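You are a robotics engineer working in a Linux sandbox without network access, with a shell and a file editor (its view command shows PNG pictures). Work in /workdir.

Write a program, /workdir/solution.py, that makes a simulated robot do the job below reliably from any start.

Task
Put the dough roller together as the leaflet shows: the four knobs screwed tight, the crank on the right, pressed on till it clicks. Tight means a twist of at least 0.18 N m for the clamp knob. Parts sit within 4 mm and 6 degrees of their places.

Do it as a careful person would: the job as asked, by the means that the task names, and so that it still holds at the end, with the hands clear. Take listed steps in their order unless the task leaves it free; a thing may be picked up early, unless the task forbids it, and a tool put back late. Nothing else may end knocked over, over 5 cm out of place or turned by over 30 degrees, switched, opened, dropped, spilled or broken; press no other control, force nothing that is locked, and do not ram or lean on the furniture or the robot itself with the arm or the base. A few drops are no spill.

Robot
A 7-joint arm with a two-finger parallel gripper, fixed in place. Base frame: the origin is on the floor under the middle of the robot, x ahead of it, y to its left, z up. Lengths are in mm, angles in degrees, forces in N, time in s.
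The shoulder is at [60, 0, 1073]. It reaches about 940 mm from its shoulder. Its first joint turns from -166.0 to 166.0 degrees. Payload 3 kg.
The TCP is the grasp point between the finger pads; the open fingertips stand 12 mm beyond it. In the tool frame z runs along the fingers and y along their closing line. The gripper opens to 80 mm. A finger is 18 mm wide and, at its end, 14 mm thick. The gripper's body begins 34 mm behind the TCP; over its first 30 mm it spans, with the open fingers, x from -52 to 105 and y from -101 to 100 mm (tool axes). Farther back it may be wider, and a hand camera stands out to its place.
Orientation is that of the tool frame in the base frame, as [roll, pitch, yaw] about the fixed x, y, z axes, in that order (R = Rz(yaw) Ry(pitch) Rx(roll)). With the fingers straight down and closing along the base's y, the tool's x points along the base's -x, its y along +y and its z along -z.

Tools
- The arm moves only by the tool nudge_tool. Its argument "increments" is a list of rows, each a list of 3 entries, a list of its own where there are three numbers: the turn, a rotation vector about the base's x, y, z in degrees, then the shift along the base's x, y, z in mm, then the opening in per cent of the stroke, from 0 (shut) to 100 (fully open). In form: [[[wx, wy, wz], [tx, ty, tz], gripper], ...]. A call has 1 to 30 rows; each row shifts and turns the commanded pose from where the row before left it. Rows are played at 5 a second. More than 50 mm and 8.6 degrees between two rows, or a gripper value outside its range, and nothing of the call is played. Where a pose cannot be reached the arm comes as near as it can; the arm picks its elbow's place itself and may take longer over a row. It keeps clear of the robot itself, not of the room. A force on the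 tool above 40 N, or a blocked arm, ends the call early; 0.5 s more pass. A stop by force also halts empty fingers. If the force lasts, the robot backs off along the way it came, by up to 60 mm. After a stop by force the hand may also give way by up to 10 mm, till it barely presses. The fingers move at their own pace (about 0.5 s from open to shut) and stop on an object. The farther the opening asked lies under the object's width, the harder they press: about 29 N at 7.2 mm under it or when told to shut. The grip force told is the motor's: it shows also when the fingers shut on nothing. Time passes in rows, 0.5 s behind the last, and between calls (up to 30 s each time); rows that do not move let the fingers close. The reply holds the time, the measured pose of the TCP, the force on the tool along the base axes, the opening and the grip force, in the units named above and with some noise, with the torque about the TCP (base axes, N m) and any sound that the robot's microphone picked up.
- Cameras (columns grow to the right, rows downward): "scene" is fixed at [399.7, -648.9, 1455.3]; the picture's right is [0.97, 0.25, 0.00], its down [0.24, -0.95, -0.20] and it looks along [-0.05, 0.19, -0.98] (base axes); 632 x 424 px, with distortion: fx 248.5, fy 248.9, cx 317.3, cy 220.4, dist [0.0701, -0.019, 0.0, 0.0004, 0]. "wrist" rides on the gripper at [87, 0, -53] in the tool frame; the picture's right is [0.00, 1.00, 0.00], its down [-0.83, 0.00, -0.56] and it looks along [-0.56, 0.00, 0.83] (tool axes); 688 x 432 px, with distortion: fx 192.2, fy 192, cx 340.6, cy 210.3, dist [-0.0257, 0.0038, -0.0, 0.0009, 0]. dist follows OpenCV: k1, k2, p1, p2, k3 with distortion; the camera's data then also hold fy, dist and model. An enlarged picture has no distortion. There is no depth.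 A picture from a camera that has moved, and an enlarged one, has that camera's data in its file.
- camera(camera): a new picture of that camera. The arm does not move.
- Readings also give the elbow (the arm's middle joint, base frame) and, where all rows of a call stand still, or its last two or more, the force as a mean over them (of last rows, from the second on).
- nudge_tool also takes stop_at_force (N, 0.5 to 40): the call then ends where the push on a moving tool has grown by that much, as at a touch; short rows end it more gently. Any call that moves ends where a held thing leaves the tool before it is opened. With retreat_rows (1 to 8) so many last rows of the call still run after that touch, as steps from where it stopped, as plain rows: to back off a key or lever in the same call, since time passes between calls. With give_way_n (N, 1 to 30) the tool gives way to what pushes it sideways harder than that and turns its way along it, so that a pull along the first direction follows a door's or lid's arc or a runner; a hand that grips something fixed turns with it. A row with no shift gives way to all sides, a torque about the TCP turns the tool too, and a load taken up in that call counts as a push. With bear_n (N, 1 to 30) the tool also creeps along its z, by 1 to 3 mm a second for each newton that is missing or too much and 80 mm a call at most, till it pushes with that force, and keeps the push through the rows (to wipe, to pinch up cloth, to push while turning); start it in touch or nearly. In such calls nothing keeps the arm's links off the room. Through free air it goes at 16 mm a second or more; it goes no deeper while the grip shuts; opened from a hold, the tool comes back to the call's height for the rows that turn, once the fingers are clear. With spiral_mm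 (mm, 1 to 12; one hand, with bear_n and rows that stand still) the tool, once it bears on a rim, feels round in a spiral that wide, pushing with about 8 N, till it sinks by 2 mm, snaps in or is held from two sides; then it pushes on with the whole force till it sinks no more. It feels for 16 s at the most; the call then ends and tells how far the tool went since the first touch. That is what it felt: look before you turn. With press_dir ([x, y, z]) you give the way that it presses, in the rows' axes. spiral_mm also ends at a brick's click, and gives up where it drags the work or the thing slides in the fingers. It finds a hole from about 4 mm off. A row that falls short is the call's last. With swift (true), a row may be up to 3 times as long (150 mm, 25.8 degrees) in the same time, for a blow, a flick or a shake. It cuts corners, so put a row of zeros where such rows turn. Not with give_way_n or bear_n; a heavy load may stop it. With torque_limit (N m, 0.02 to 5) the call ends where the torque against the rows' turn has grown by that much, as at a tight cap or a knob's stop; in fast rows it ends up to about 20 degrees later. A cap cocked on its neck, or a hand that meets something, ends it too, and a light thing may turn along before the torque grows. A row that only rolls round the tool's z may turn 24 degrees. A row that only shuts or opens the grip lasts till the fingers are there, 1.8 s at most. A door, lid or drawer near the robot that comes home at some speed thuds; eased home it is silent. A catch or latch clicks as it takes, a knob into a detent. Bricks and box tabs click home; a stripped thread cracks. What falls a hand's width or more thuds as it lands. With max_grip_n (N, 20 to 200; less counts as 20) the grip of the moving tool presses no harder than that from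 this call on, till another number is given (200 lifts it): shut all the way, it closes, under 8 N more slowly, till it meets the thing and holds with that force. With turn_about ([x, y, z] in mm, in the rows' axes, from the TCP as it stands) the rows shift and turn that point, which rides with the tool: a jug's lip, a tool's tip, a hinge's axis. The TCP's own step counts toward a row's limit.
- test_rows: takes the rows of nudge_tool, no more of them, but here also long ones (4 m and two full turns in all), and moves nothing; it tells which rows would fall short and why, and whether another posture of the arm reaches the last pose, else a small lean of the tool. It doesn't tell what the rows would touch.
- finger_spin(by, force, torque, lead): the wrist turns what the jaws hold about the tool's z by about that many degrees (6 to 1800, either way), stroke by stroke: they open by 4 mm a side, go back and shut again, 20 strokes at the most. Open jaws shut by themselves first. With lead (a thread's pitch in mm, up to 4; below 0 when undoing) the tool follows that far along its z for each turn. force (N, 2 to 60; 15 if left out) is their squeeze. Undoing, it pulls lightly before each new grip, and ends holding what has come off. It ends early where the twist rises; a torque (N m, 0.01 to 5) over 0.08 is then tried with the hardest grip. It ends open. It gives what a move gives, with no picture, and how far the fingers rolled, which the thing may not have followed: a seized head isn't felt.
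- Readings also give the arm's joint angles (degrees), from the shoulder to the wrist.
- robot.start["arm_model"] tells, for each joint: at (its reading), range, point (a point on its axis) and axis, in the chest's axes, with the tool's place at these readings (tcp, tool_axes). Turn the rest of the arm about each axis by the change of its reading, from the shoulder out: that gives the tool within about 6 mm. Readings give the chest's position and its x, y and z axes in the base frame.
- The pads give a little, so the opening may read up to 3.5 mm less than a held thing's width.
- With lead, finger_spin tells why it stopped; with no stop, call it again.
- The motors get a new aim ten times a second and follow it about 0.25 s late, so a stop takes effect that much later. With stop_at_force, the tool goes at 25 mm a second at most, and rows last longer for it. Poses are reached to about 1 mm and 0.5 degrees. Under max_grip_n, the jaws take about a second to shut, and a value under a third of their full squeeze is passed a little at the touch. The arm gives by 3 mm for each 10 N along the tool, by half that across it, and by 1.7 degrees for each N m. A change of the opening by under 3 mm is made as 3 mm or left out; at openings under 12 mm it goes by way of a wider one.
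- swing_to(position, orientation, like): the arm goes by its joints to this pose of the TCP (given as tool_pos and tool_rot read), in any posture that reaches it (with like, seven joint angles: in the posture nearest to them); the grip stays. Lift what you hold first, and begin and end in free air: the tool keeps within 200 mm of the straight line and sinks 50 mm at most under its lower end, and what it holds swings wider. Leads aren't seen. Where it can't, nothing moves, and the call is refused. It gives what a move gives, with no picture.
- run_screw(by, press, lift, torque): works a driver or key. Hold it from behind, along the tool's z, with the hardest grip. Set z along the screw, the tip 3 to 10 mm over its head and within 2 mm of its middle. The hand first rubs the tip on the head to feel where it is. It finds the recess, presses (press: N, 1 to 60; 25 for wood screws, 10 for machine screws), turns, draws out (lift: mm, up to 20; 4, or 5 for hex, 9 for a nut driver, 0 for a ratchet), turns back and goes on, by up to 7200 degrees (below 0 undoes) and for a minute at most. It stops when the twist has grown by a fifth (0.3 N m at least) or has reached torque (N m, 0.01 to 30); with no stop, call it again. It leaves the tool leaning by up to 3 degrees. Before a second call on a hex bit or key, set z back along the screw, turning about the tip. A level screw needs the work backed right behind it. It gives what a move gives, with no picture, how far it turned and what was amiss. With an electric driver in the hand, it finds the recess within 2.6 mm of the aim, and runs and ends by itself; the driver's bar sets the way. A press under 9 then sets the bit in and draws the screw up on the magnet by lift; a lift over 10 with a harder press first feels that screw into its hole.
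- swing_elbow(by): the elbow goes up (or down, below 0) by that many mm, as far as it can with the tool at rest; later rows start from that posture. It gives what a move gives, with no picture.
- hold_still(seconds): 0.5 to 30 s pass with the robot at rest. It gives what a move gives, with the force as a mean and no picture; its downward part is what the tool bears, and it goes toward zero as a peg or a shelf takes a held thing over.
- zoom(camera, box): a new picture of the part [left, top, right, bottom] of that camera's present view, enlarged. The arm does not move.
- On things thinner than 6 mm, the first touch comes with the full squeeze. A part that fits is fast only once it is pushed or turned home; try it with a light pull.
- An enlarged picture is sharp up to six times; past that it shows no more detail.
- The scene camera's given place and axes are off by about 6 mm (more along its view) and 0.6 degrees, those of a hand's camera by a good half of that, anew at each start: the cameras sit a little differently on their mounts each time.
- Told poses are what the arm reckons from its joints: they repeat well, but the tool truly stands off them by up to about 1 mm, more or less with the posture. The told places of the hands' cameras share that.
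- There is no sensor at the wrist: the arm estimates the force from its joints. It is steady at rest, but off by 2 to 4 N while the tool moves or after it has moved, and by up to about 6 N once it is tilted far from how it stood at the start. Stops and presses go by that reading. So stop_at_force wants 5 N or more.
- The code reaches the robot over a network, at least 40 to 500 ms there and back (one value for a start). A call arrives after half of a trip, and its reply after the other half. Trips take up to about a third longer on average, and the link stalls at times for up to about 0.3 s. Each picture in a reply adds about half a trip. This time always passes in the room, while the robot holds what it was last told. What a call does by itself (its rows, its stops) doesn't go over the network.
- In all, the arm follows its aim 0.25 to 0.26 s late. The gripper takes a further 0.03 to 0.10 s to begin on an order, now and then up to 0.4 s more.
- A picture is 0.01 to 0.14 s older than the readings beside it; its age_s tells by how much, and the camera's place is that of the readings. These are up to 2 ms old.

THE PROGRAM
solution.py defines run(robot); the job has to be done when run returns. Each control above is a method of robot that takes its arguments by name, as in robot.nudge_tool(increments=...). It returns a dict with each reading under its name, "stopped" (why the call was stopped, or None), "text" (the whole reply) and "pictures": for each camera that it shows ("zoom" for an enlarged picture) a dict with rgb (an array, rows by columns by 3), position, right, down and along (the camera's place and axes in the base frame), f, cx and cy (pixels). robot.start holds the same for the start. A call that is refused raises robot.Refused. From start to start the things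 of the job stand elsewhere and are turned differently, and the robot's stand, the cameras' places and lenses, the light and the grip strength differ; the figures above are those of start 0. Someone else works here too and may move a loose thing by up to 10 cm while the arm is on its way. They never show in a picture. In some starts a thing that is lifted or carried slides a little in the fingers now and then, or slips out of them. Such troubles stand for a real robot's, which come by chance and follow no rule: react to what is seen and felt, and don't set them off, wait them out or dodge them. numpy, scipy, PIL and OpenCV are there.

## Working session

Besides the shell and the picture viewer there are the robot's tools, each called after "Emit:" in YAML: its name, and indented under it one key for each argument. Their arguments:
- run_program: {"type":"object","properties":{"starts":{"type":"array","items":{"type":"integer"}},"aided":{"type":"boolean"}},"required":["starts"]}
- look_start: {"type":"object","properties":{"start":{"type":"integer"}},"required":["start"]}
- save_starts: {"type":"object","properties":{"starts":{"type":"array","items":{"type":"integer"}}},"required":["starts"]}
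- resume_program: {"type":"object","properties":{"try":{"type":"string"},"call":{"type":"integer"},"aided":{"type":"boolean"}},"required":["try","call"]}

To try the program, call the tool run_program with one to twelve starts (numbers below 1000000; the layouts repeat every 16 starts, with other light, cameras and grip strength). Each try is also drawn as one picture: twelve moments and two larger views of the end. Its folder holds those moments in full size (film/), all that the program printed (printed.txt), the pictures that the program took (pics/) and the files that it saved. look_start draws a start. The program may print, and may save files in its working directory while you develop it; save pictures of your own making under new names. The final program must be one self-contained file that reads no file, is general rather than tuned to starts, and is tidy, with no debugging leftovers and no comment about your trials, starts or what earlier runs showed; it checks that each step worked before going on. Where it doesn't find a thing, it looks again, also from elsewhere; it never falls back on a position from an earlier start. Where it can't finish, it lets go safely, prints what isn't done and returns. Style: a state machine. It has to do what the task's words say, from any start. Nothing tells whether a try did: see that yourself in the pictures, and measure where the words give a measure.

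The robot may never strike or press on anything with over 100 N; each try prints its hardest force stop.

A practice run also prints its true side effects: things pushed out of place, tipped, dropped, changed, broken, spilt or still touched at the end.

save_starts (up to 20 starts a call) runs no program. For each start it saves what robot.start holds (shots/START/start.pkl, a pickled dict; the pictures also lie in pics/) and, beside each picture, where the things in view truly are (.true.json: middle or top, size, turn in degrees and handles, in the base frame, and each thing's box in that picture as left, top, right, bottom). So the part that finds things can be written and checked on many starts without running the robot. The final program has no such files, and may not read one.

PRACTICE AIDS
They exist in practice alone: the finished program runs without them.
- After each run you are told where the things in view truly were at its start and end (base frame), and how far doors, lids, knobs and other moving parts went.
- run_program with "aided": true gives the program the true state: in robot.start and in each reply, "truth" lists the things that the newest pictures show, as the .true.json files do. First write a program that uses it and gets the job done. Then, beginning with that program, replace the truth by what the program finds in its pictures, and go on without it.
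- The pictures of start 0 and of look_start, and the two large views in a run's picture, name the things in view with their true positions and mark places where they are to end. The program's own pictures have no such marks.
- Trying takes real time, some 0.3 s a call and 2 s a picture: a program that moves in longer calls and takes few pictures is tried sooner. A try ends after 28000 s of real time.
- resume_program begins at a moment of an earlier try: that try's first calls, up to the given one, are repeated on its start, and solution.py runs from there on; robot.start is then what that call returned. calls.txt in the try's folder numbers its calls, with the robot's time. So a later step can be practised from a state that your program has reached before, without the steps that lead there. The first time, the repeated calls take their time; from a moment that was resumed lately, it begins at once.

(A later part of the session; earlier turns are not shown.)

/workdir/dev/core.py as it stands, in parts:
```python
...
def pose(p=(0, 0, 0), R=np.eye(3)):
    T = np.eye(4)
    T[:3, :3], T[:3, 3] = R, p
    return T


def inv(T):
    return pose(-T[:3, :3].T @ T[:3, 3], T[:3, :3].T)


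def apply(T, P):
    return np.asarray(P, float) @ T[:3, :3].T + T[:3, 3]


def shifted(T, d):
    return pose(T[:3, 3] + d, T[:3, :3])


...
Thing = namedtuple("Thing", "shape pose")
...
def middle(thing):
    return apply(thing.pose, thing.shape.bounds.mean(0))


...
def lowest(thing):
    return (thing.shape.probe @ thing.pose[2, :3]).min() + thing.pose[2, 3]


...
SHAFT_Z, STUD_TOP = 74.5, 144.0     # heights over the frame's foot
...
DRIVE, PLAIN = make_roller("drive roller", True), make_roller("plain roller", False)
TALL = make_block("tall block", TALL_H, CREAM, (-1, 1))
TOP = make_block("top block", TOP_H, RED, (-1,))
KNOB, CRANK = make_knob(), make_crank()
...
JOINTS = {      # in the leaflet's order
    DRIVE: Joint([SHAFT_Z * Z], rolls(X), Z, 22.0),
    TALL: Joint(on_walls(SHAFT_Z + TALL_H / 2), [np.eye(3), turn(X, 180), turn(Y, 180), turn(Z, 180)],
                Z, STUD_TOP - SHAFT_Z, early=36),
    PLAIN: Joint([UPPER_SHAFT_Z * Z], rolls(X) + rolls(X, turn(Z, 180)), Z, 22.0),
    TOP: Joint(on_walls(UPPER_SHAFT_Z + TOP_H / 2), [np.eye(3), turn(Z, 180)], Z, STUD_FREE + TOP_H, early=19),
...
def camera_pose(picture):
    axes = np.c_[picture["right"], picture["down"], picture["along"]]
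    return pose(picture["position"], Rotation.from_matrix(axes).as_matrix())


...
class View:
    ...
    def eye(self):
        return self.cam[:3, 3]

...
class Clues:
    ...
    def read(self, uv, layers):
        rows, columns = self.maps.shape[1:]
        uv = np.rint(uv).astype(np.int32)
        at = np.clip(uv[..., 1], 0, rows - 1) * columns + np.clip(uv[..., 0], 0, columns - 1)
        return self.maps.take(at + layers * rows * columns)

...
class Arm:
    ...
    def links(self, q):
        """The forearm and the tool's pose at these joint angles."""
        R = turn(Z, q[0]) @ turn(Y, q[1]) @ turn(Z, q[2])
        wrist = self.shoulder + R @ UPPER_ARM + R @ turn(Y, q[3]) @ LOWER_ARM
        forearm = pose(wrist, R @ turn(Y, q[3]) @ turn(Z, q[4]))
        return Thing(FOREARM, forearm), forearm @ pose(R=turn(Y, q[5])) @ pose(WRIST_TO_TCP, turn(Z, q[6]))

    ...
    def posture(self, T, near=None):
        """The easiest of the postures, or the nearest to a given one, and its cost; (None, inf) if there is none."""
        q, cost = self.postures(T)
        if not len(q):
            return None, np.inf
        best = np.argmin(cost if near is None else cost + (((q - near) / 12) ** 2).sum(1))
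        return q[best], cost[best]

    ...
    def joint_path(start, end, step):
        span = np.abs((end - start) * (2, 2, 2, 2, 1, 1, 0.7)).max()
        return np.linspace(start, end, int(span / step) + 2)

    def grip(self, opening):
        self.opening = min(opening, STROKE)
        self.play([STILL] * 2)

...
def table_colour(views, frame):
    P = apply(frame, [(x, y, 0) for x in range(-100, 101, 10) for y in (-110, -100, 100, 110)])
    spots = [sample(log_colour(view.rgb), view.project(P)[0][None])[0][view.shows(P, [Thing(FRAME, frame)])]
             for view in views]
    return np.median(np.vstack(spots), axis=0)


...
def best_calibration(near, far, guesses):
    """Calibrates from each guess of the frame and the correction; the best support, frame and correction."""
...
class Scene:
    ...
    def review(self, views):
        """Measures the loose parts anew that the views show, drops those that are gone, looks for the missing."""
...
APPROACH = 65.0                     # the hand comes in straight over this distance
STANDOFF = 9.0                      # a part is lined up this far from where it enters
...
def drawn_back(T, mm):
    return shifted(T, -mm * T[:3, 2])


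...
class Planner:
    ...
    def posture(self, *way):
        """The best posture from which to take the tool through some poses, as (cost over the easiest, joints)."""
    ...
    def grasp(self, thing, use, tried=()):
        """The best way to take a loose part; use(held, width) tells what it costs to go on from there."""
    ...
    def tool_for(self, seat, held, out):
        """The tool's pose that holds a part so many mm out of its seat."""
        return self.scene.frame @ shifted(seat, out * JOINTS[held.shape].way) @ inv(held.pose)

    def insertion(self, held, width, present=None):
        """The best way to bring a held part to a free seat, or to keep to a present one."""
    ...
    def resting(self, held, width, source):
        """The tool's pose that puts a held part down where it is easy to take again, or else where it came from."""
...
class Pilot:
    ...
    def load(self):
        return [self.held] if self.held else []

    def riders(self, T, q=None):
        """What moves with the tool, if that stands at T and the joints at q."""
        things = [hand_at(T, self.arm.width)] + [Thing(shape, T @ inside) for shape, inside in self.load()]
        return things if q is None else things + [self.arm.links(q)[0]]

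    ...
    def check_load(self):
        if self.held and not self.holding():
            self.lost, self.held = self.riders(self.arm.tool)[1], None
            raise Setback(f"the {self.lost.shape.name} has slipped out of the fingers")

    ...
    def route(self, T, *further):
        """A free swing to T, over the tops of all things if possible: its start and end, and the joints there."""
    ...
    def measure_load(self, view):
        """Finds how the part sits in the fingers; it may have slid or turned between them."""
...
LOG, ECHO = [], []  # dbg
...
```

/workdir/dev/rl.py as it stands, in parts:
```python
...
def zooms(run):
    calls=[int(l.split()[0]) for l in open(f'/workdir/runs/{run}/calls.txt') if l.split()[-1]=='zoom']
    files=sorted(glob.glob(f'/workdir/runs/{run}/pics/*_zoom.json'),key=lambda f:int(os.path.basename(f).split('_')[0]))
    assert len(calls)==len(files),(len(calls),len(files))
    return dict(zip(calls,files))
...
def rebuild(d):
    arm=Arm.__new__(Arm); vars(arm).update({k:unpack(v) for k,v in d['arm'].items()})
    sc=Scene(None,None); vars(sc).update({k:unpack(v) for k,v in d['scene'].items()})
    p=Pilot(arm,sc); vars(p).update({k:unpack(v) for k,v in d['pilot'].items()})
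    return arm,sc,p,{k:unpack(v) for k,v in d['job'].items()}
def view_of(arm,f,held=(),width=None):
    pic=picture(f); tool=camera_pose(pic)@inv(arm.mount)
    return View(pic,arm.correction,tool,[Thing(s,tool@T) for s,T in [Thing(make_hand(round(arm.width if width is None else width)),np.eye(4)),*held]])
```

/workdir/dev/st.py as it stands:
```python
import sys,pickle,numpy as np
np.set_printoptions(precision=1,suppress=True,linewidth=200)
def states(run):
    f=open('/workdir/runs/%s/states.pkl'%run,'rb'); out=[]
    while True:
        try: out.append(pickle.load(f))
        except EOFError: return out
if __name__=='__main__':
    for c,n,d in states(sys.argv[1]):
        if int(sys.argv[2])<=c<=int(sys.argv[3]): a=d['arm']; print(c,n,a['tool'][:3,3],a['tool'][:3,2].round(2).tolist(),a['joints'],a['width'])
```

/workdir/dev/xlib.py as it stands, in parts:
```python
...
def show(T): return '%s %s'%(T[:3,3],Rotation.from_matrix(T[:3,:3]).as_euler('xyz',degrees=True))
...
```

```bash
cd /workdir && ls runs/053_start71/pics | awk -F_ '$1>=716 && $1<=736' | tr '\n' ' '; cat dev/m.py; cd dev; cat > t71b.py <<'E'
from rl import *
run='053_start71'
arm,sc,p,j=rebuild(states('048_start103')[5][2])
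for f in sorted(glob.glob(f'/workdir/runs/{run}/pics/7[123]?_*.json')):
    pic=json.load(open(f))
    if 'scene' in f: continue
    T=camera_pose(pic)@inv(arm.mount)
    print(os.path.basename(f),show(T))
E
python3 t71b.py
```

```text
716_zoom.json 716_zoom.png 721_zoom.json 721_zoom.png 728_zoom.json 728_zoom.png 735_zoom.json 735_zoom.png import sys,cv2,numpy as np,glob
"""m.py cols width files..."""
cols,w=int(sys.argv[1]),int(sys.argv[2])
ims=[cv2.imread(f) for f in sys.argv[3:]]
ims=[cv2.resize(i,(w,int(w*0.63)),interpolation=cv2.INTER_AREA) for i in ims]
for i,f in zip(ims,sys.argv[3:]): cv2.putText(i,f.split('/')[-1][:-4],(4,14),0,0.45,(255,255,0),1)
while len(ims)%cols: ims.append(0*ims[0])
cv2.imwrite('/workdir/pics/m.png',np.vstack([np.hstack(ims[i:i+cols]) for i in range(0,len(ims),cols)]))
712_zoom.json [ 287.4 -770.6  899.9] [-180.    14.9  152.1]
716_zoom.json [ 305.6 -766.1  900.3] [-180.    14.8   62.2]
721_zoom.json [ 320.9 -764.7  823. ] [171.1  16.9  76.3]
728_zoom.json [ 326.9 -785.6  836.4] [170.7  16.8  76.2]
735_zoom.json [ 258.9 -674.   976.5] [ 179.7   14.8 -158.5]
738_zoom.json [ 406.8 -616.   962.6] [ 179.7  -25.2 -158.4]
```

```bash
cd /workdir && python3 dev/m.py 2 700 runs/053_start71/pics/{712,716,721,728}_zoom.png
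```

```text
(no output)
```

View /workdir/pics/m.png

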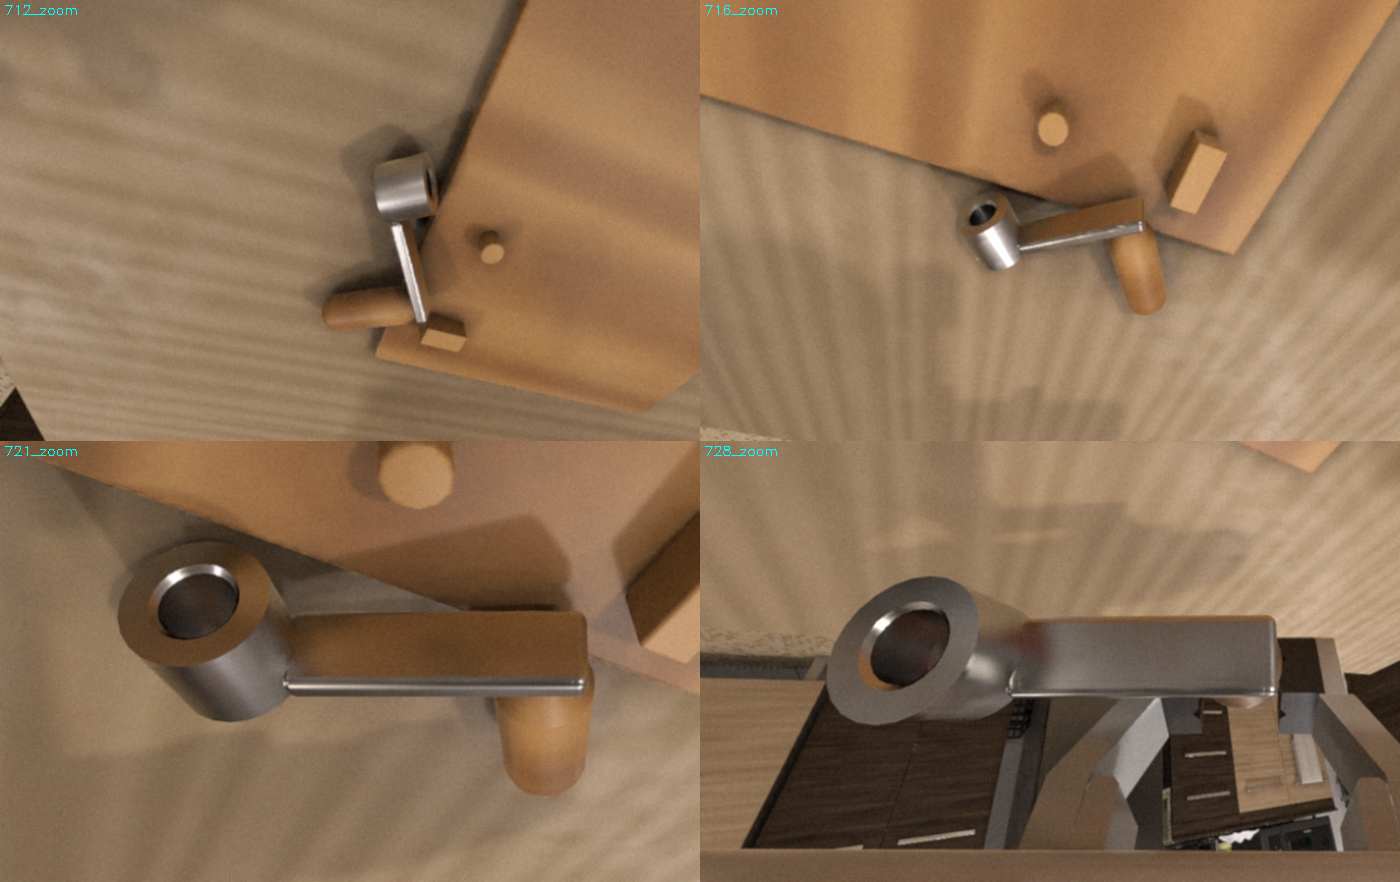

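```bash
cd /workdir && grep -H "slipped out" runs/0[3-5]*/printed.txt | sed 's/printed.txt:Setback: the//; s/has slipped out of the fingers//; s/runs\///' | grep -v "^048\|^05[012]" | awk '{k=$1; $1=""; a[k]=a[k] ";" $0} END {for (k in a) print k, a[k]}' | sort; ls runs | awk -F_ '{print $1}' | uniq -c | awk '$2>=30 {printf "%s:%s ", $2,$1}'
```

```text
032_start24/ ; crank
032_start30/ ; tall block
039_start33/ ; tall block
039_start39/ ; tall block; crank; crank
045_start48/ ; crank
045_start49/ ; tall block; tall block
045_start52/ ; tall block
045_start53/ ; top block
046_start53/ ; tall block
049_start56/ ; top block
049_start58/ ; tall block
049_start62/ ; crank
053_start71/ ; top block; crank
030:1 031:1 032:8 033:1 034:1 035:1 036:1 037:1 038:1 039:8 040:1 041:8 042:1 043:1 044:12 045:8 046:4 047:1 048:6 049:8 050:2 051:2 052:2 053:8 
```

```bash
cd /workdir && cat src/z_debug.py; cat build.py; cat dev/st.py; cat dev/lg.sh
```

```text
def log(*items):  # dbg
    def text(x):  # dbg
        if isinstance(x, Support): return "s%.2f/m%.0f/n%d" % x  # dbg
        if isinstance(x, np.ndarray) and x.shape == (4, 4): return "[%.1f %.1f %.1f | %.1f %.1f %.1f]" % (*x[:3, 3], *Rotation.from_matrix(x[:3, :3]).as_euler("xyz", degrees=True))  # dbg
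        if isinstance(x, (np.ndarray, list, tuple)): return "(" + " ".join(map(text, x)) + ")"  # dbg
        return "%.2f" % x if isinstance(x, (float, np.floating)) else str(x)  # dbg
    LOG.append(" ".join(map(text, items)))  # dbg
    if ECHO: print(LOG[-1], file=ECHO[0], flush=True)  # dbg
LOG, ECHO = [], []  # dbg
import warnings; warnings.filterwarnings("ignore", "Gimbal")  # dbg
def cpu():  # dbg
    import time  # dbg
    return "cpu %.0f wall %.0f" % (time.process_time() - T0[0], time.time() - T0[1])  # dbg
import time; T0 = (time.process_time(), time.time())  # dbg
TRUTH, SHOTS = [[]], [0]  # dbg
NAMES = {"frame": "roller frame", "tall block": "tall bearing block", "top block": "top bearing block", "knob": "clamp knob", "board": "parts board"}  # dbg
def truly(thing):  # dbg
    c = apply(thing.pose, {"frame": (0, 0, 72), "drive roller": (9, 0, 0), "crank": (27, 0, 36), "board": (0, 0, 11), "leaflet": (0, 82, 133)}.get(thing.shape.name, (0, 0, 0)))  # dbg
    L = [c - x["centre"] for x in TRUTH[0] if x["name"] == NAMES.get(thing.shape.name, thing.shape.name)]  # dbg
    return "err(%.1f %.1f %.1f)" % tuple(min(L, key=np.linalg.norm)) if L else ""  # dbg
def shot(tag, view, things):  # dbg
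    if not ECHO: return  # dbg
    im = view.rgb[..., ::-1].copy()  # dbg
    for t in things:  # dbg
        if t.shape is CRADLE: continue  # dbg
        for uv in Edges(view, *t, [o for o in things if o is not t and o.shape not in (BOARD, CRADLE)]).uv if not any(t is c for c in view.cover) else view.project(apply(t.pose, t.shape.outline(apply(inv(t.pose), view.eye))[:, :3]))[0]:  # dbg
            cv2.circle(im, tuple(np.round(np.clip(uv, -99, 999) * 16).astype(int)), 12, (0, 255, 0), -1, cv2.LINE_AA, 4)  # dbg
    SHOTS[0] += 1; cv2.imwrite("s%03d_%s.jpg" % (SHOTS[0], tag), im); log("    shot", SHOTS[0], tag)  # dbg
QUICK = False  # dbg
STRESS = {}  # dbg
DROPPED = set()  # dbg
def stress(job):  # dbg
    arm, name = job.arm, job.shape.name; key = (name, len(job.scene.fitted))  # dbg
    if key in DROPPED or sum(k[0] == name for k in DROPPED) >= STRESS.get(name, 0): return  # dbg
    DROPPED.add(key); rng = np.random.default_rng()  # dbg
    arm.line(shifted(arm.aim, rng.uniform(10, 60) * Z) @ pose(R=turn(X, rng.uniform(-25, 25)) @ turn(Y, rng.uniform(-20, 20))))  # dbg
    log("  DROP", job.pilot.riders(arm.tool)[1].pose)  # dbg
    arm.grip(job.pilot.width + 14); arm.grip(0); job.pilot.check_load()  # dbg
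def trace(trouble):  # dbg
    import traceback  # dbg
    if not isinstance(trouble, Setback): log("BUG", traceback.format_exc()); print(traceback.format_exc())  # dbg
CALLS = [0]  # dbg
def pack(x):  # dbg
    if isinstance(x, Thing): return ("THING", x.shape.name, x.pose)  # dbg
    if isinstance(x, Shape): return ("SHAPE", x.name)  # dbg
    if isinstance(x, list): return [pack(y) for y in x]  # dbg
    if isinstance(x, dict): return {k.name: pack(v) for k, v in x.items()}  # dbg
    if isinstance(x, Insertion): return ("INS", *x)  # dbg
    if isinstance(x, Grasp): return ("GRASP", tuple(x.grip), x.opening)  # dbg
    return x  # dbg
def keep(job, state):  # dbg
    import pickle  # dbg
    if not ECHO or not job.scene: return  # dbg
    skip = ("arm", "scene", "pilot", "plan", "views", "robot", "reply", "lens", "find_frame", "next_step", "carry", "align", "check")  # dbg
    d = {n: {k: pack(v) for k, v in vars(o).items() if k not in skip} for n, o in (("job", job), ("scene", job.scene), ("pilot", job.pilot), ("arm", job.arm))}  # dbg
    if job.plan and job.plan.room([job.arm.links(job.arm.joints)[0]], 30.0) < 30: log("  FOREARM", job.plan.room([job.arm.links(job.arm.joints)[0]], 30.0), job.arm.joints)  # dbg
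    pickle.dump((CALLS[0], state.__name__, d), open("states.pkl", "ab")); log("    call", CALLS[0])  # dbg
def run(robot, plain=run):  # dbg
    class Tap:  # dbg
        start, Refused = robot.start, robot.Refused  # dbg
        def __getattr__(self, name):  # dbg
            def call(**kw):  # dbg
                CALLS[0] += 1; reply = getattr(robot, name)(**kw)  # dbg
                t = reply.get("truth")  # dbg
                if t and reply.get("pictures"): TRUTH[0] = t.get("things", t) if isinstance(t, dict) else t  # dbg
                for l in reply["text"].splitlines():  # dbg
                    if l.startswith("heard"): log("  HEARD", l)  # dbg
                if reply.get("stopped") and ("blocked" in reply["stopped"] or "limit at" in reply["stopped"]): log("  STOP", name, str(kw)[:300], reply["text"].replace("\n", " | "))  # dbg
                return reply  # dbg
            return call  # dbg
    ECHO.append(open("log.txt", "w"))  # dbg
    plain(Tap())  # dbg
    print(cpu())  # dbg
"""build.py [-|--final|experiment.py|--resume RUN CALL [experiment.py|parts]]: concatenates src/*.py into dev/core.py and solution.py"""
import sys,glob
core=''.join(open(f).read() for f in sorted(glob.glob('/workdir/src/[a-z]_*.py')))
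open('/workdir/dev/core.py','w').write(core)
a=sys.argv[1:]
if a==['--final']:
    open('/workdir/solution.py','w').write('\n'.join(l for l in core.split('\n') if not l.endswith('# dbg')).rstrip()+'\n')
elif a[:1]==['--resume']:
    x=a[3] if len(a)>3 else ''
    open('/workdir/solution.py','w').write(core+'\nRESUME=(%r,%s)\nSTOP=%s\n'%(a[1],a[2],[int(x)] if x.isdigit() else [])+(open(x).read() if x.endswith('.py') else '')+open('/workdir/dev/resume_tail.py').read())
elif a!=['-']:
    open('/workdir/solution.py','w').write(open(a[0]).read() if a else core)
import sys,pickle,numpy as np
np.set_printoptions(precision=1,suppress=True,linewidth=200)
def states(run):
    f=open('/workdir/runs/%s/states.pkl'%run,'rb'); out=[]
    while True:
        try: out.append(pickle.load(f))
        except EOFError: return out
if __name__=='__main__':
    for c,n,d in states(sys.argv[1]):
        if int(sys.argv[2])<=c<=int(sys.argv[3]): a=d['arm']; print(c,n,a['tool'][:3,3],a['tool'][:3,2].round(2).tolist(),a['joints'],a['width'])
#!/bin/bash
# lg.sh run pattern before after
grep -v "    shot\|  route\|    call\|strayed" /workdir/runs/$1/log.txt | grep -m${5:-1} -B$3 -A$4 -- "$2" | cut -c1-190
```

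```bash
cd /workdir/dev && python3 ../build.py - && cat > t71c.py <<'E'
from rl import *
run='053_start71'; Zs=zooms(run); C=sorted(Zs)
arm,sc,p,j=rebuild(states('048_start103')[5][2]); arm.correction=np.eye(4)
print(C[:18], arm.shoulder, {k.name:show(v.pose) for k,v in sc.around.items()})
V=[view_of(arm,Zs[c],width=80) for c in C[4:14]]
far,near=V[:5],V[5:]
s,F,corr=best_calibration(near,far,[(sc.frame,np.eye(4))]); print(s,show(F),show(corr), show(sc.frame))
pickle.dump((F,corr),open('/tmp/c71.pkl','wb'))
E
python3 t71c.py; ls ../shots | tr '\n' ' '
```

```text
[2, 3, 5, 8, 11, 14, 17, 20, 23, 26, 29, 32, 35, 38, 41, 45, 50, 57] [  60.     0.2 1073.1] {'leaflet': '[ 861.3 -569.9  745. ] [   0.     0.  -142.9]', 'cradle': '[ 759.4 -232.9  740.1] [  0.    0.  -49.9]', 'board': '[ 353.4 -650.9  739.6] [  -0.     0.  -135.2]'}
Support(share=np.float64(0.8195706631870566), merit=np.float64(2595.714072822523), views=5) [ 518.7 -430.6  738.8] [ 0.   0.  51.1] [ 2.2 -0.7 -1.8] [-0.2 -0.1  0.1] [ 519.2 -430.   740.1] [ 0.   0.  51.1]
0 1 10 11 12 13 14 15 2 3 4 5 6 7 8 9 
```

Emit:
save_starts:
  starts: [71]

```text
shots/71: start.pkl, pics/000_scene.true.json, pics/000_wrist.true.json
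```

```bash
cd /workdir/dev && cat ../shots/71/pics/000_scene.true.json | python3 -c "
import json,sys
d=json.load(sys.stdin); d=d.get('things',d) if isinstance(d,dict) else d
for t in d: print({k:v for k,v in t.items() if k not in ('box','handles')})" | cut -c1-200; cat > t71d.py <<'E'
from rl import *
run='053_start71'; Zs=zooms(run); C=sorted(Zs)
arm,sc,p,j=rebuild(states('048_start103')[5][2])
sc.frame,arm.correction=pickle.load(open('/tmp/c71.pkl','rb')); sc.loose=[]
sc.fitted=[Thing(s,pose(q)) for s in (DRIVE,TALL,PLAIN,TOP,KNOB) for q in JOINTS[s].seats]
p.held=None
V=[view_of(arm,Zs[c],width=33) for c in (649,653)]
sc.table=table_colour([view_of(arm,Zs[c],width=80) for c in C[9:14]],sc.frame)
sc.review(V); part=sc.loose[0]; print(show(part.pose))
g=p.plan.grasp(part,p.plan.insertion)[1]; print(show(g.grip.tool),g.grip.width,g.grip.cost, show(part.pose@g.grip.tool))
T=part.pose@g.grip.tool
q=p.plan.posture(drawn_back(T,APPROACH),T)[1]
v=view_of(arm,Zs[665],width=20)
arm.tool=v.tool; arm.joints=arm.posture(arm.tool,q)[0]; arm.width=19; print(arm.joints)
p.held=Thing(CRANK,inv(g.grip.tool)); p.width=20
v=view_of(arm,Zs[665],[p.held],width=19)
p.measure_load(v); print(core.LOG[-1])
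ins=p.plan.insertion(p.held,20)[1]
T=p.plan.tool_for(ins.seat,p.held,JOINTS[CRANK].mouth+STANDOFF)
above = sc.level + STUD_TOP + 40 - min(map(lowest, p.riders(T)))
start,end,last=p.route(shifted(T,above*Z),T,ins.end)
print(show(start),show(end),last)
first=arm.posture(start,arm.joints)[0]
for q in arm.joint_path(first,last,15):
    U=arm.links(q)[1]; c=middle(p.riders(U)[1]); print(show(U),c.round(),apply(inv(sc.frame),c).round())
E
python3 t71d.py
```

```text
{'name': 'roller frame', 'centre': [519.0, -430.0, 812.0], 'size': [220.0, 140.0, 144.0], 'yaw': 51.0, 'tilt': 0, 'foot_top_z': [740.0, 884.0]}
{'name': 'drive roller', 'centre': [735.0, -265.0, 768.0], 'size': [40.0, 40.0, 216.0], 'yaw': -140.0, 'tilt': 90, 'foot_top_z': [747.0, 789.0]}
{'name': 'plain roller', 'centre': [790.0, -206.0, 768.0], 'size': [40.0, 40.0, 198.0], 'yaw': -140.0, 'tilt': 90, 'foot_top_z': [747.0, 789.0]}
{'name': 'tall bearing block', 'centre': [421.0, -605.0, 769.0], 'size': [16.0, 76.0, 42.0], 'yaw': -56.0, 'tilt': 0, 'foot_top_z': [748.0, 790.0]}
{'name': 'top bearing block', 'centre': [368.0, -552.0, 758.0], 'size': [16.0, 76.0, 20.0], 'yaw': -135.0, 'tilt': 0, 'foot_top_z': [748.0, 768.0]}
{'name': 'tall bearing block', 'centre': [488.0, -748.0, 748.0], 'size': [16.0, 76.0, 42.0], 'yaw': -136.0, 'tilt': 90, 'foot_top_z': [740.0, 756.0]}
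{'name': 'top bearing block', 'centre': [329.0, -590.0, 758.0], 'size': [16.0, 76.0, 20.0], 'yaw': -135.0, 'tilt': 0, 'foot_top_z': [748.0, 768.0]}
{'name': 'clamp knob', 'centre': [268.0, -602.0, 758.0], 'size': [26.0, 26.0, 20.0], 'yaw': -135.0, 'tilt': 0, 'foot_top_z': [748.0, 768.0]}
{'name': 'clamp knob', 'centre': [202.0, -638.0, 758.0], 'size': [26.0, 26.0, 20.0], 'yaw': -16.0, 'tilt': 0, 'foot_top_z': [748.0, 768.0]}
{'name': 'clamp knob', 'centre': [309.0, -643.0, 758.0], 'size': [26.0, 26.0, 20.0], 'yaw': -135.0, 'tilt': 0, 'foot_top_z': [748.0, 768.0]}
{'name': 'clamp knob', 'centre': [237.0, -707.0, 750.0], 'size': [26.0, 26.0, 20.0], 'yaw': -57.0, 'tilt': 0, 'foot_top_z': [740.0, 760.0]}
{'name': 'crank', 'centre': [301.0, -778.0, 752.0], 'size': [78.0, 24.0, 72.0], 'yaw': -11.0, 'tilt': 103, 'foot_top_z': [727.0, 777.0]}
{'name': 'parts board', 'centre': [354.0, -651.0, 751.0], 'size': [210.0, 250.0, 22.0], 'yaw': -135.0, 'tilt': 0, 'foot_top_z': [740.0, 762.0]}
[ 279.1 -738.7  754.6] [102.7  -8.3 -11.1]Traceback (most recent call last):
  File "/workdir/dev/t71d.py", line 10, in <module>
    g=p.plan.grasp(part,p.plan.insertion)[1]; print(show(g.grip.tool),g.grip.width,g.grip.cost, show(part.pose@g.grip.tool))
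                                                         ^^^^^^
AttributeError: 'NoneType' object has no attribute 'grip'
```

```bash
cd /workdir/dev && python3 - <<'E'
s=open('t71d.py').read()
s=s.replace("g=p.plan.grasp(part,p.plan.insertion)[1];","g=p.plan.grasp(part,p.plan.insertion)[1] or p.plan.grasp(part,p.plan.easing)[1];")
s=s.replace("""T=p.plan.tool_for(ins.seat,p.held,JOINTS[CRANK].mouth+STANDOFF)
above = sc.level + STUD_TOP + 40 - min(map(lowest, p.riders(T)))
start,end,last=p.route(shifted(T,above*Z),T,ins.end)
""","""print('ins',ins)
if ins:
    T=p.plan.tool_for(ins.seat,p.held,JOINTS[CRANK].mouth+STANDOFF)
    above = sc.level + STUD_TOP + 40 - min(map(lowest, p.riders(T)))
    start,end,last=p.route(shifted(T,above*Z),T,ins.end)
else:
    T=p.plan.resting(p.held,20,part.pose)[1]; start,end,last=p.route(shifted(T,35*Z),T)
""")
open('t71d.py','w').write(s)
E
python3 t71d.py
```

```text
[ 279.1 -738.7  754.6] [102.7  -8.3 -11.1]
[56.   6.9 36. ] [  0.  60. -90.] 20 2.3 [ 326.6 -785.4  761.6] [171.3  17.2  76.3]
[-71.6  61.    0.7  63.6  -2.7  36.3  33. ]
  in hand s0.82/m116/n1 s0.83/m117/n1 moved (0.09 -0.42 -1.01 -0.12 -0.64 -0.69) w 19 
ins None
[ 326.9 -785.6  930.2] [170.7  16.8  76.2] [ 295.4 -582.9  930.2] [ 180.    30.  -126.8] [ -71.8   33.6   -3.6   90.7   25.8   77.  -139. ]
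[ 326.9 -785.6  930.2] [170.7  16.8  76.2] [ 300. -777.  921.] [-407.  -47.  182.]
[ 319.7 -767.1  924.6] [175.6  13.9  94. ] [ 291. -766.  917.] [-405.  -33.  179.]
[ 313.4 -747.2  920.2] [177.7  10.2 111.4] [ 285. -755.  914.] [-399.  -22.  175.]
[ 307.9 -725.9  917.1] [177.2   7.2 128.5] [ 283. -741.  911.] [-390.  -11.  172.]
[ 303.4 -703.6  915.3] [174.8   5.9 145.6] [ 284. -725.  908.] [-377.   -2.  169.]
[ 299.9 -680.4  915.1] [171.8   7.2 162.7] [ 288. -706.  906.] [-359.    6.  167.]
[ 297.3 -656.5  916.4] [169.6  11.  179.6] [ 295. -684.  906.] [-338.   15.  168.]
[ 295.8 -632.1  919.4] [ 169.4   17.  -163.6] [ 302. -659.  909.] [-314.   25.  170.]
[ 295.1 -607.5  924. ] [ 172.6   23.8 -146. ] [ 310. -631.  915.] [-287.   36.  176.]
[ 295.4 -582.9  930.2] [-180.    30.  -126.8] [ 318. -602.  924.] [-259.   49.  186.]
```

```bash
cd /workdir && for r in 032_start24 032_start30 039_start33 039_start39 046_start53; do echo "== $r"; grep -v "    shot\|    call\|strayed" runs/$r/log.txt | grep -B9 "SETBACK.*slipped" | grep "STATE\|grasp\|route\|SETB\|HEARD\|gripped" | cut -c1-150; done
```

```text
== 032_start24
  route up 0.00 down 0.00 to [553.4 662.1 903.6 | 180.0 15.0 -81.1]
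  route up 0.00 down 0.00 to [539.1 674.6 903.6 | -180.0 15.0 -171.1]
  grasp 2.72 [58.7 9.9 42.4 | 90.0 0.0 -15.0] 56.30 76.30
STATE pick 1364.70 cpu 96 wall 1962
  route up 0.00 down 0.00 to [536.0 637.1 831.9 | -178.4 8.6 -100.3]
  gripped (0.20 -0.39 -0.23) 57.40 of 56.30
STATE lift 1379.70 cpu 96 wall 1971
SETBACK the crank has slipped out of the fingers
== 032_start30
  grasp 0.01 [0.0 0.0 17.0 | 180.0 0.0 90.0] 16 36
STATE pick 138.20 cpu 48 wall 255
  route up 0.00 down 0.00 to [530.0 276.0 850.9 | 179.9 0.1 -135.1]
  gripped (0.71 0.33 -0.26) 15.60 of 16
STATE lift 149.10 cpu 48 wall 263
SETBACK the tall block has slipped out of the fingers
== 039_start33
  route up 39.18 down 80.29 to [388.2 594.0 843.3 | -179.7 -0.1 174.1]
  gripped (0.02 0.15 -0.13) 15.60 of 16
STATE lift 240.40 cpu 36 wall 334
STATE carry 243.80 cpu 36 wall 340
  route up 93.09 down 0.00 to [234.8 403.2 962.0 | 180.0 -0.2 71.3]
  HEARD heard: thud
SETBACK the tall block has slipped out of the fingers
== 039_start39
  route up 3.92 down 71.85 to [420.7 -604.8 851.5 | -179.9 0.0 34.3]
  gripped (0.47 0.03 0.42) 15.70 of 16
STATE lift 234.60 cpu 37 wall 307
STATE carry 237.80 cpu 37 wall 313
  route up 85.15 down 0.00 to [574.1 -361.1 962.0 | -179.9 -0.1 141.2]
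  HEARD heard: thud
SETBACK the tall block has slipped out of the fingers
STATE pick 1374.00 cpu 78 wall 2087
  route up 24.57 down 102.99 to [322.2 -764.3 824.8 | 171.2 17.1 76.4]
  gripped (0.68 0.05 0.33) 18.90 of 20
STATE lift 1394.10 cpu 78 wall 2100
STATE carry 1397.30 cpu 78 wall 2104
STATE put_down 1397.30 cpu 79 wall 2106
  route up 94.12 down 130.86 to [408.3 -653.4 801.6 | 180.0 30.0 115.8]
SETBACK the crank has slipped out of the fingers
  gripped (0.23 0.03 -0.33) 18.90 of 20
STATE lift 1449.40 cpu 83 wall 2153
STATE carry 1452.60 cpu 83 wall 2156
  route up 127.26 down 25.00 to [580.1 -265.7 942.2 | -164.9 0.1 -128.8]
  HEARD heard: thud
SETBACK the crank has slipped out of the fingers
== 046_start53
  grasp [0.0 0.0 17.0 | 180.0 0.0 90.0] 16 36
STATE pick 222.30 cpu 54 wall 293
  route up 4.98 down 72.04 to [697.2 -265.9 851.6 | -179.8 -0.0 174.7]
  gripped (0.00 -0.12 0.20) 16.00 of 16
STATE lift 241.00 cpu 54 wall 307
SETBACK the tall block has slipped out of the fingers
```

```bash
cd /workdir && for f in runs/0[3-5]*/log.txt; do grep -v "    shot\|    call\|strayed" $f | awk -v f=$f '/seen crank/ {c=$0} /  grasp/ { if ($0 ~ /\] (20|56.30|4.80|20.30) [0-9.]+$/ && $0 !~ /\[-?[0-9]\.[0-9] -?(14|0)\.0 /) {on=1; print f, $0} else on=0 } on && /gripped|in hand|slipped|STATE put_down|DROP/ {print "      " $0} /STATE (release|choose)/ {on=0}' ; done | sed 's/runs\///; s/\/log.txt//' | cut -c1-135 | grep -v "in hand.*moved (-\?0\.[0-9]* -\?0\.[0-9]* -\?0\.[0-9]* -\?[01]\.[0-9]* -\?[01]\.[0-9]* -\?[01]\.[0-9]*)" | head -150
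```

```text
032_start21   grasp 2.42 [56.0 7.0 42.4 | 90.0 0.0 0.0] 56.30 76.30
        gripped (-0.25 -0.45 -0.00) 57.50 of 56.30
        in hand s0.86/m123/n1 s0.86/m127/n1 moved (0.81 -0.10 3.76 0.45 4.32 0.22) w 57.50 err(0.6 -0.3 0.8)
      STATE put_down 1295.70 cpu 88 wall 1849
032_start21   grasp 1.67 [56.0 6.0 40.0 | 90.0 90.0 0.0] 20 27
        gripped (0.14 -0.09 -0.12) 19.00 of 20
032_start24   grasp 2.72 [58.7 9.9 42.4 | 90.0 0.0 -15.0] 56.30 76.30
        gripped (0.20 -0.39 -0.23) 57.40 of 56.30
      SETBACK the crank has slipped out of the fingers
032_start24   grasp 2.64 [57.9 7.0 42.4 | -90.0 0.0 165.0] 56.30 68.30
        gripped (0.79 -0.23 -0.30) 57.60 of 56.30
032_start26   grasp 5.02 [56.0 -1.5 42.6 | 180.0 30.0 -90.0] 20 40
        gripped (0.87 0.41 -0.01) 19.60 of 20
032_start27   grasp 1.61 [56.0 6.0 40.0 | 90.0 90.0 0.0] 20 27
        gripped (0.28 0.18 0.01) 18.60 of 20
        in hand s0.88/m144/n1 s0.88/m144/n1 moved (0.55 0.97 -1.33 0.09 0.40 0.37) w 18.60 err(0.5 1.7 0.8)
032_start28   grasp 1.85 [56.0 5.8 41.6 | -180.0 -75.0 -90.0] 20 27
        gripped (-0.34 0.13 0.70) 19.00 of 20
032_start29   grasp 2.16 [56.0 7.0 42.4 | 90.0 0.0 0.0] 56.30 76.30
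        gripped (-0.36 -0.13 0.29) 57.50 of 56.30
        in hand s0.79/m108/n1 s0.79/m108/n1 moved (-1.04 0.28 0.29 0.94 -0.53 0.16) w 57.50 err(-1.7 1.3 0.3)
032_start30   grasp 1.85 [56.0 7.0 42.4 | 90.0 0.0 0.0] 56.30 76.30
        gripped (-0.41 -0.44 -0.43) 57.40 of 56.30
032_start31   grasp 2.05 [57.6 5.8 34.0 | 105.0 90.0 0.0] 20 32
        gripped (0.45 0.53 -0.15) 19.10 of 20
        in hand s0.90/m160/n1 s0.90/m161/n1 moved (0.31 0.30 -1.33 1.09 -0.82 0.19) w 19.10 err(0.4 0.0 -0.3)
039_start32   grasp 1.89 [56.0 7.0 42.4 | 90.0 0.0 0.0] 56.30 76.30
        gripped (0.16 -0.12 0.31) 57.60 of 56.30
039_start33   grasp 2.10 [56.0 6.0 34.0 | 90.0 90.0 0.0] 20 32
        gripped (0.23 0.67 0.16) 19.20 of 20
039_start34   grasp 1.91 [56.0 7.0 42.4 | 90.0 0.0 0.0] 56.30 76.30
        gripped (-0.63 -0.23 -0.09) 57.40 of 56.30
039_start35   grasp 4.05 [56.0 7.7 49.1 | -180.0 -75.0 -90.0] 20 40
        gripped (-0.52 0.14 0.16) 18.90 of 20
        in hand s0.73/m51/n1 s0.78/m60/n1 moved (0.41 -0.26 -1.15 0.95 -0.32 0.25) w 18.90 err(-1.5 0.8 -0.3)
039_start36   grasp 3.41 [56.0 8.0 34.0 | 90.0 90.0 0.0] 20 27
        gripped (0.17 -0.97 -0.05) 18.70 of 20
        in hand s0.86/m140/n1 s0.86/m140/n1 moved (0.45 -0.00 -1.00 0.44 -0.39 -0.13) w 18.70 err(-0.2 -0.8 0.7)
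        in hand s0.90/m150/n1 s0.90/m151/n1 moved (-0.19 -0.22 2.46 -2.03 -0.41 -0.12) w 18.70 err(0.5 -0.7 0.6)
039_start37   grasp 2.29 [56.0 7.0 42.4 | -90.0 0.0 -180.0] 56.30 76.30
        gripped (0.97 -0.38 0.04) 57.40 of 56.30
039_start38   grasp 5.02 [54.9 1.1 42.6 | 180.0 30.0 135.0] 20 40
        gripped (0.45 -0.17 -0.95) 19.40 of 20
039_start39   grasp 3.39 [56.0 6.9 36.0 | 0.0 60.0 -90.0] 20 32
        gripped (0.68 0.05 0.33) 18.90 of 20
      STATE put_down 1397.30 cpu 79 wall 2106
      SETBACK the crank has slipped out of the fingers
039_start39   grasp 1.92 [56.0 6.0 40.0 | 90.0 90.0 0.0] 20 32
        gripped (0.23 0.03 -0.33) 18.90 of 20
      SETBACK the crank has slipped out of the fingers
039_start39   grasp 2.21 [56.0 7.0 42.4 | -90.0 0.0 -180.0] 56.30 68.30
039_start39   grasp 2.02 [56.0 7.0 42.4 | -90.0 0.0 -180.0] 56.30 76.30
        gripped (0.56 0.12 0.10) 57.40 of 56.30
        in hand s0.70/m86/n1 s0.71/m88/n1 moved (-0.38 0.20 4.88 -0.09 -4.62 0.25) w 57.40 err(0.3 0.5 0.9)
046_start50   grasp [56.0 7.0 42.4 | 90.0 0.0 0.0] 56.30 76.30
        gripped (0.51 -0.41 0.51) 57.70 of 56.30
        in hand s0.77/m103/n1 s0.80/m113/n1 moved (-0.23 -0.07 1.20 0.42 1.23 -0.01) w 57.70 err(0.0 -0.1 -0.4)
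046_start54   grasp [54.9 1.1 42.6 | 180.0 30.0 135.0] 20 40
        gripped (0.15 0.23 -0.75) 19.50 of 20
048_start100   grasp [57.6 5.8 34.0 | 105.0 90.0 0.0] 20 27
        gripped (-0.35 -0.04 0.01) 18.80 of 20
        DROP [658.9 246.5 868.4 | 121.1 -9.8 -19.3]
      SETBACK the crank has slipped out of the fingers
048_start100   grasp [56.0 7.0 42.4 | -90.0 0.0 -180.0] 56.30 76.30
        gripped (0.06 0.46 -0.50) 57.40 of 56.30
        in hand s0.88/m145/n1 s0.88/m145/n1 moved (0.81 -0.02 -1.49 -0.16 0.71 -0.09) w 57.40 err(0.7 -0.7 0.4)
052_start56   grasp [57.9 7.0 42.4 | 90.0 0.0 -15.0] 56.30 63.30
        gripped (0.25 0.14 -0.75) 57.40 of 56.30
        in hand s0.82/m86/n1 s0.82/m86/n1 moved (0.53 0.02 1.28 0.29 1.34 -0.03) w 57.40 err(-1.6 1.4 0.5)
052_start59   grasp [56.0 6.0 40.0 | 90.0 90.0 0.0] 20 40
        gripped (-0.05 0.01 0.28) 18.90 of 20
```

```bash
cd /workdir/dev && cat > t71.py <<'E'
from rl import *
run='053_start71'; Zs=zooms(run); C=sorted(Zs)
times={int(l.split()[0]):float(l.split()[1]) for l in open(f'/workdir/runs/{run}/calls.txt')}
arm,sc,p,j=rebuild(states('048_start103')[5][2])
for c in C:
    if float(sys.argv[1])<times[c]<float(sys.argv[2]):
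        pic=json.load(open(Zs[c])); T=camera_pose(pic)@inv(arm.mount)
        print(c,times[c],os.path.basename(Zs[c])[:3],show(T))
E
python3 t71.py 170 640; for r in 039_start39 045_start55 048_start103; do echo $r; cat ../runs/$r/printed.txt | uniq -c; done; ls ../runs | grep "start\(7\|23\|39\|55\|71\|103\)$"
```

```text
81 172.9 101 [ 508.7 -665.   869.6] [-179.9  -25.  -105.3]
85 179.6 106 [ 449.1 -737.4  938.7] [-179.9   14.8  164.8]
89 186.4 111 [ 407.7 -611.4  917. ] [-179.8   15.1 -149.2]
93 192.2 115 [ 425.8 -617.7  917. ] [179.9  15.3 -59.3]
98 209.0 122 [ 420.4 -605.2  849.9] [-179.7    0.4   34.5]
105 220.7 130 [ 419.5 -604.7  859.6] [-179.7    0.4   34.5]
109 228.0 134 [ 464.6 -499.5  960.6] [-179.8    0.1  140.9]
112 231.6 137 [ 464.6 -498.8  929.4] [-179.8    0.1  140.9]
123 250.4 150 [ 456.7 -488.3  985.7] [-179.8   15.1  129.2]
126 255.8 153 [ 453.4 -505.8  985.5] [ 179.9   15.  -140.8]
129 263.0 157 [ 508.9 -665.3  868.9] [ 179.8  -24.9 -105.3]
133 269.0 161 [ 450.  -737.2  938.3] [180.   15.1 164.7]
137 276.6 166 [ 499.3 -710.9  938.1] [179.9  14.9  74.7]
140 282.8 169 [ 404.2 -726.4  870.1] [179.8 -24.9 -15.2]
143 286.8 172 [ 404.3 -727.6  869. ] [179.8 -24.9 -15.1]
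147 294.6 177 [ 482.3 -737.4  895.3] [-179.9   14.7  119.8]
152 302.2 182 [ 449.4 -736.3  938.8] [179.9  14.9 164.8]
155 308.6 186 [ 508.8 -665.   870.1] [-179.9  -24.9 -105.1]
158 312.6 189 [ 508.9 -665.5  869.4] [-179.9  -24.9 -105.1]
162 320.7 193 [ 481.8 -736.5  895.2] [179.9  15.  119.8]
167 328.4 199 [ 498.6 -711.2  939.1] [-180.    15.1   74.8]
170 334.6 202 [ 404.5 -726.3  869.5] [-179.9  -25.   -15.2]
175 344.7 208 [ 481.6 -736.4  896.3] [179.9  14.9 119.8]
179 355.0 212 [ 444.1 -674.5  870.2] [179.9 -24.8 -60.1]
184 367.4 218 [ 463.5 -717.3  811.3] [179.2 -30.7 -51.8]
191 379.1 225 [ 484.8 -743.5  832.1] [179.5 -30.3 -51.9]
194 384.2 229 [ 484.3 -743.6  847. ] [179.5 -30.2 -51.8]
197 389.0 232 [ 483.9 -743.8  861.5] [179.5 -30.3 -51.9]
200 393.9 235 [ 483.2 -744.1  877.2] [179.5 -30.3 -51.9]
212 422.2 249 [ 407.1 -644.5  799.8] [-179.7  -29.9   29. ]
219 438.7 257 [ 336.9 -684.2  877.6] [-180.   -25.1   28.5]
223 444.4 261 [ 424.5 -637.   904.2] [-180.    15.3   28.7]
228 461.2 267 [ 379.2 -661.   820.7] [ 179.5   29.4 -151.3]
235 473.1 274 [ 407.3 -645.5  840. ] [ 179.6   29.8 -151.2]
239 484.4 279 [ 580.  -354.   948.2] [ 179.8  -60.1 -128.7]
242 488.1 282 [ 580.5 -354.1  917.4] [ 179.8  -60.  -128.7]
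253 508.4 294 [ 565.4 -353.7  984.1] [179.9  15.  145.2]
256 513.1 297 [ 591.1 -446.8  958.2] [180.  -24.9 100. ]
259 519.6 300 [ 766.6 -292.   890.4] [-179.9  -25.    74.3]
263 524.7 304 [ 794.6 -196.4  917.2] [-179.8   14.9   74.3]
268 541.0 310 [ 788.8 -206.9  832.8] [179.8  -0.5 -50.3]
275 552.7 317 [ 789.4 -206.7  843.2] [180.   -0.1 -49.9]
279 563.5 321 [ 518.4 -431.8  944. ] [179.9  -0.2  51.1]
282 568.2 325 [ 518.3 -431.6  888.1] [180.   -0.2  51.1]
292 584.5 335 [ 461.2 -493.9  978.2] [-179.8  -24.8   46.9]
295 588.5 338 [ 519.8 -416.6 1004.2] [-179.9   15.    91.8]
298 595.2 342 [ 332.9 -579.2  906.5] [-180.    14.9   69.4]
302 602.6 346 [ 297.8 -671.7  879.8] [179.9 -25.   69.4]
307 620.5 351 [ 328.3 -590.5  830.7] [-179.7    0.1  135.2]
318 638.5 363 [ 271.9 -568.3  974.9] [179.9  14.9 159.5]
039_start39
      1 Setback: the tall block has slipped out of the fingers
      1 Setback: the top block isn't home
      2 Setback: the crank has slipped out of the fingers
      1 Setback: the crank has moved
      1 The dough roller is assembled.
      1 cpu 96 wall 2297
045_start55
      1 Setback: the top block has moved
      1 The dough roller is assembled.
048_start103
      1 Setback: the tall block has slipped out of the fingers
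      2 Setback: the top block has slipped out of the fingers
      1 Setback: the knob has slipped out of the fingers
      1 Setback: the knob didn't catch the thread
      2 Setback: the knob has slipped out of the fingers
     16 Setback: there is no view of the knob
      1 Not done: fitting 1 x knob, fitting 1 x crank.
      1 cpu 176 wall 1496
010_start23
026_start23
030_start23
031_start23
039_start39
044_start39
045_start55
048_start103
053_start71
```

```bash
cd /workdir/dev && cat > t71e.py <<'E'
from rl import *
run='053_start71'; Zs=zooms(run); C=sorted(Zs)
S=states('048_start103')
k=[i for i,(c,n,d) in enumerate(S) if n=='choose' and len(d['scene']['fitted'])==2][0]
arm,sc,p,j=rebuild(S[k][2])
F,arm.correction=pickle.load(open('/tmp/c71.pkl','rb'))
print(show(sc.frame),show(F)); sc.frame=F
print([(t.shape.name,show(t.pose)) for t in sc.fitted+sc.loose])
p.held=None
out=[]
for cs in ((129,133),(137,140),(143,147),(152,155),(158,162),(167,170),(175,179)):
    V=[view_of(arm,Zs[c],width=24) for c in cs]
    sc.review(V); part=[t for t in sc.loose if t.shape is TALL][0]
    res=[p.plan.grasp(part,use) for use in (p.plan.insertion,p.plan.easing)]
    print(cs,show(part.pose),round(lowest(part),1),[(round(c,1),g and show(g.grip.tool),g and g.grip.width) for c,g in res])
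    out.append(part.pose)
pickle.dump(out,open('/tmp/p71.pkl','wb'))
E
python3 t71e.py
```

```text
[ 519.  -429.8  740.1] [ 0.  0. 51.] [ 518.7 -430.6  738.8] [ 0.   0.  51.1]
[('drive roller', '[ 0.   0.  74.5] [0. 0. 0.]'), ('tall block', '[88.   0.  95.5] [0. 0. 0.]'), ('knob', '[ 201.1 -638.4  756.4] [ -0.3  -0.1 -17.8]'), ('plain roller', '[ 789.6 -206.6  768.2] [  0.    0.6 129.9]'), ('crank', '[ 279.7 -738.3  755.5] [102.   -8.3 -10.6]'), ('knob', '[ 236.3 -706.8  749.6] [ 0.5 -0.  -1.7]'), ('tall block', '[ 471.5 -743.1  753.4] [-25.6  82.1 134.7]'), ('top block', '[ 367.9 -551.8  758.6] [-0.3  0.2 45.1]'), ('top block', '[ 328.9 -590.6  758.6] [-0.3  1.1 45.1]'), ('knob', '[ 308.9 -642.8  758.3] [-0.   0.2 15. ]'), ('knob', '[ 266.6 -601.9  757.3] [  0.7   0.5 -15.9]')]Traceback (most recent call last):
  File "/workdir/dev/t71e.py", line 13, in <module>
    sc.review(V); part=[t for t in sc.loose if t.shape is TALL][0]
                       ~~~~~~~~~~~~~~~~~~~~~~~~~~~~~~~~~~~~~~~~^^^
IndexError: list index out of range
```

```bash
cd /workdir/dev && python3 - <<'E'
s=open('t71e.py').read()
s=s.replace("p.held=None\n","p.held=None\nsc.table=table_colour([view_of(arm,Zs[c],width=80) for c in C[8:13]],sc.frame)\nsc.fitted[1]=Thing(TALL,pose((-88,0,95.5)))\nsc.loose=[]; sc.review([view_of(arm,Zs[c],width=80) for c in C[3:8]]); sc.loose=[t for t in sc.loose if t.shape is not TALL]\n")
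s=s.replace("sc.review(V); part=[t for t in sc.loose if t.shape is TALL][0]","sc.review(V); part=[t for t in sc.loose if t.shape is TALL]\n    if not part: print('none'); continue\n    part=part[0]")
open('t71e.py','w').write(s)
s=open('t71c.py').read().replace("C[4:14]","C[3:13]")
open('t71c.py','w').write(s)
E
python3 t71c.py | tail -1; python3 t71e.py | tail -8
```

```text
Support(share=np.float64(0.8275578415172434), merit=np.float64(2155.5055754035056), views=4) [ 518.8 -430.7  739. ] [ 0.   0.  51.1] [ 2.  -0.6 -2. ] [-0.2 -0.1  0.1] [ 519.2 -430.   740.1] [ 0.   0.  51.1]
[('drive roller', '[ 0.   0.  74.5] [0. 0. 0.]'), ('tall block', '[88.   0.  95.5] [0. 0. 0.]'), ('knob', '[ 201.1 -638.4  756.4] [ -0.3  -0.1 -17.8]'), ('plain roller', '[ 789.6 -206.6  768.2] [  0.    0.6 129.9]'), ('crank', '[ 279.7 -738.3  755.5] [102.   -8.3 -10.6]'), ('knob', '[ 236.3 -706.8  749.6] [ 0.5 -0.  -1.7]'), ('tall block', '[ 471.5 -743.1  753.4] [-25.6  82.1 134.7]'), ('top block', '[ 367.9 -551.8  758.6] [-0.3  0.2 45.1]'), ('top block', '[ 328.9 -590.6  758.6] [-0.3  1.1 45.1]'), ('knob', '[ 308.9 -642.8  758.3] [-0.   0.2 15. ]'), ('knob', '[ 266.6 -601.9  757.3] [  0.7   0.5 -15.9]')]
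(129, 133) [ 487.4 -748.6  746.6] [-127.5   89.5    0.5] 738.3 [(inf, None, None), (inf, None, None)]
(137, 140) [ 487.6 -748.8  746.6] [138.3  89.2 -93.8] 738.1 [(inf, None, None), (inf, None, None)]
(143, 147) [ 486.7 -747.9  747.8] [-14.7  89.7 113.2] 739.7 [(inf, None, None), (inf, None, None)]
(152, 155) [ 487.7 -748.7  745.8] [-143.8   89.1  -15.8] 737.3 [(inf, None, None), (inf, None, None)]
(158, 162) [ 487.5 -748.5  746.8] [-172.3   89.6  -44.3] 738.7 [(inf, None, None), (inf, None, None)]
(167, 170) [ 487.2 -748.6  747.1] [156.   89.3 -76.1] 738.8 [(inf, None, None), (inf, None, None)]
(175, 179) [ 487.3 -748.3  746.8] [159.6  89.3 -72.5] 738.5 [(inf, None, None), (inf, None, None)]
```

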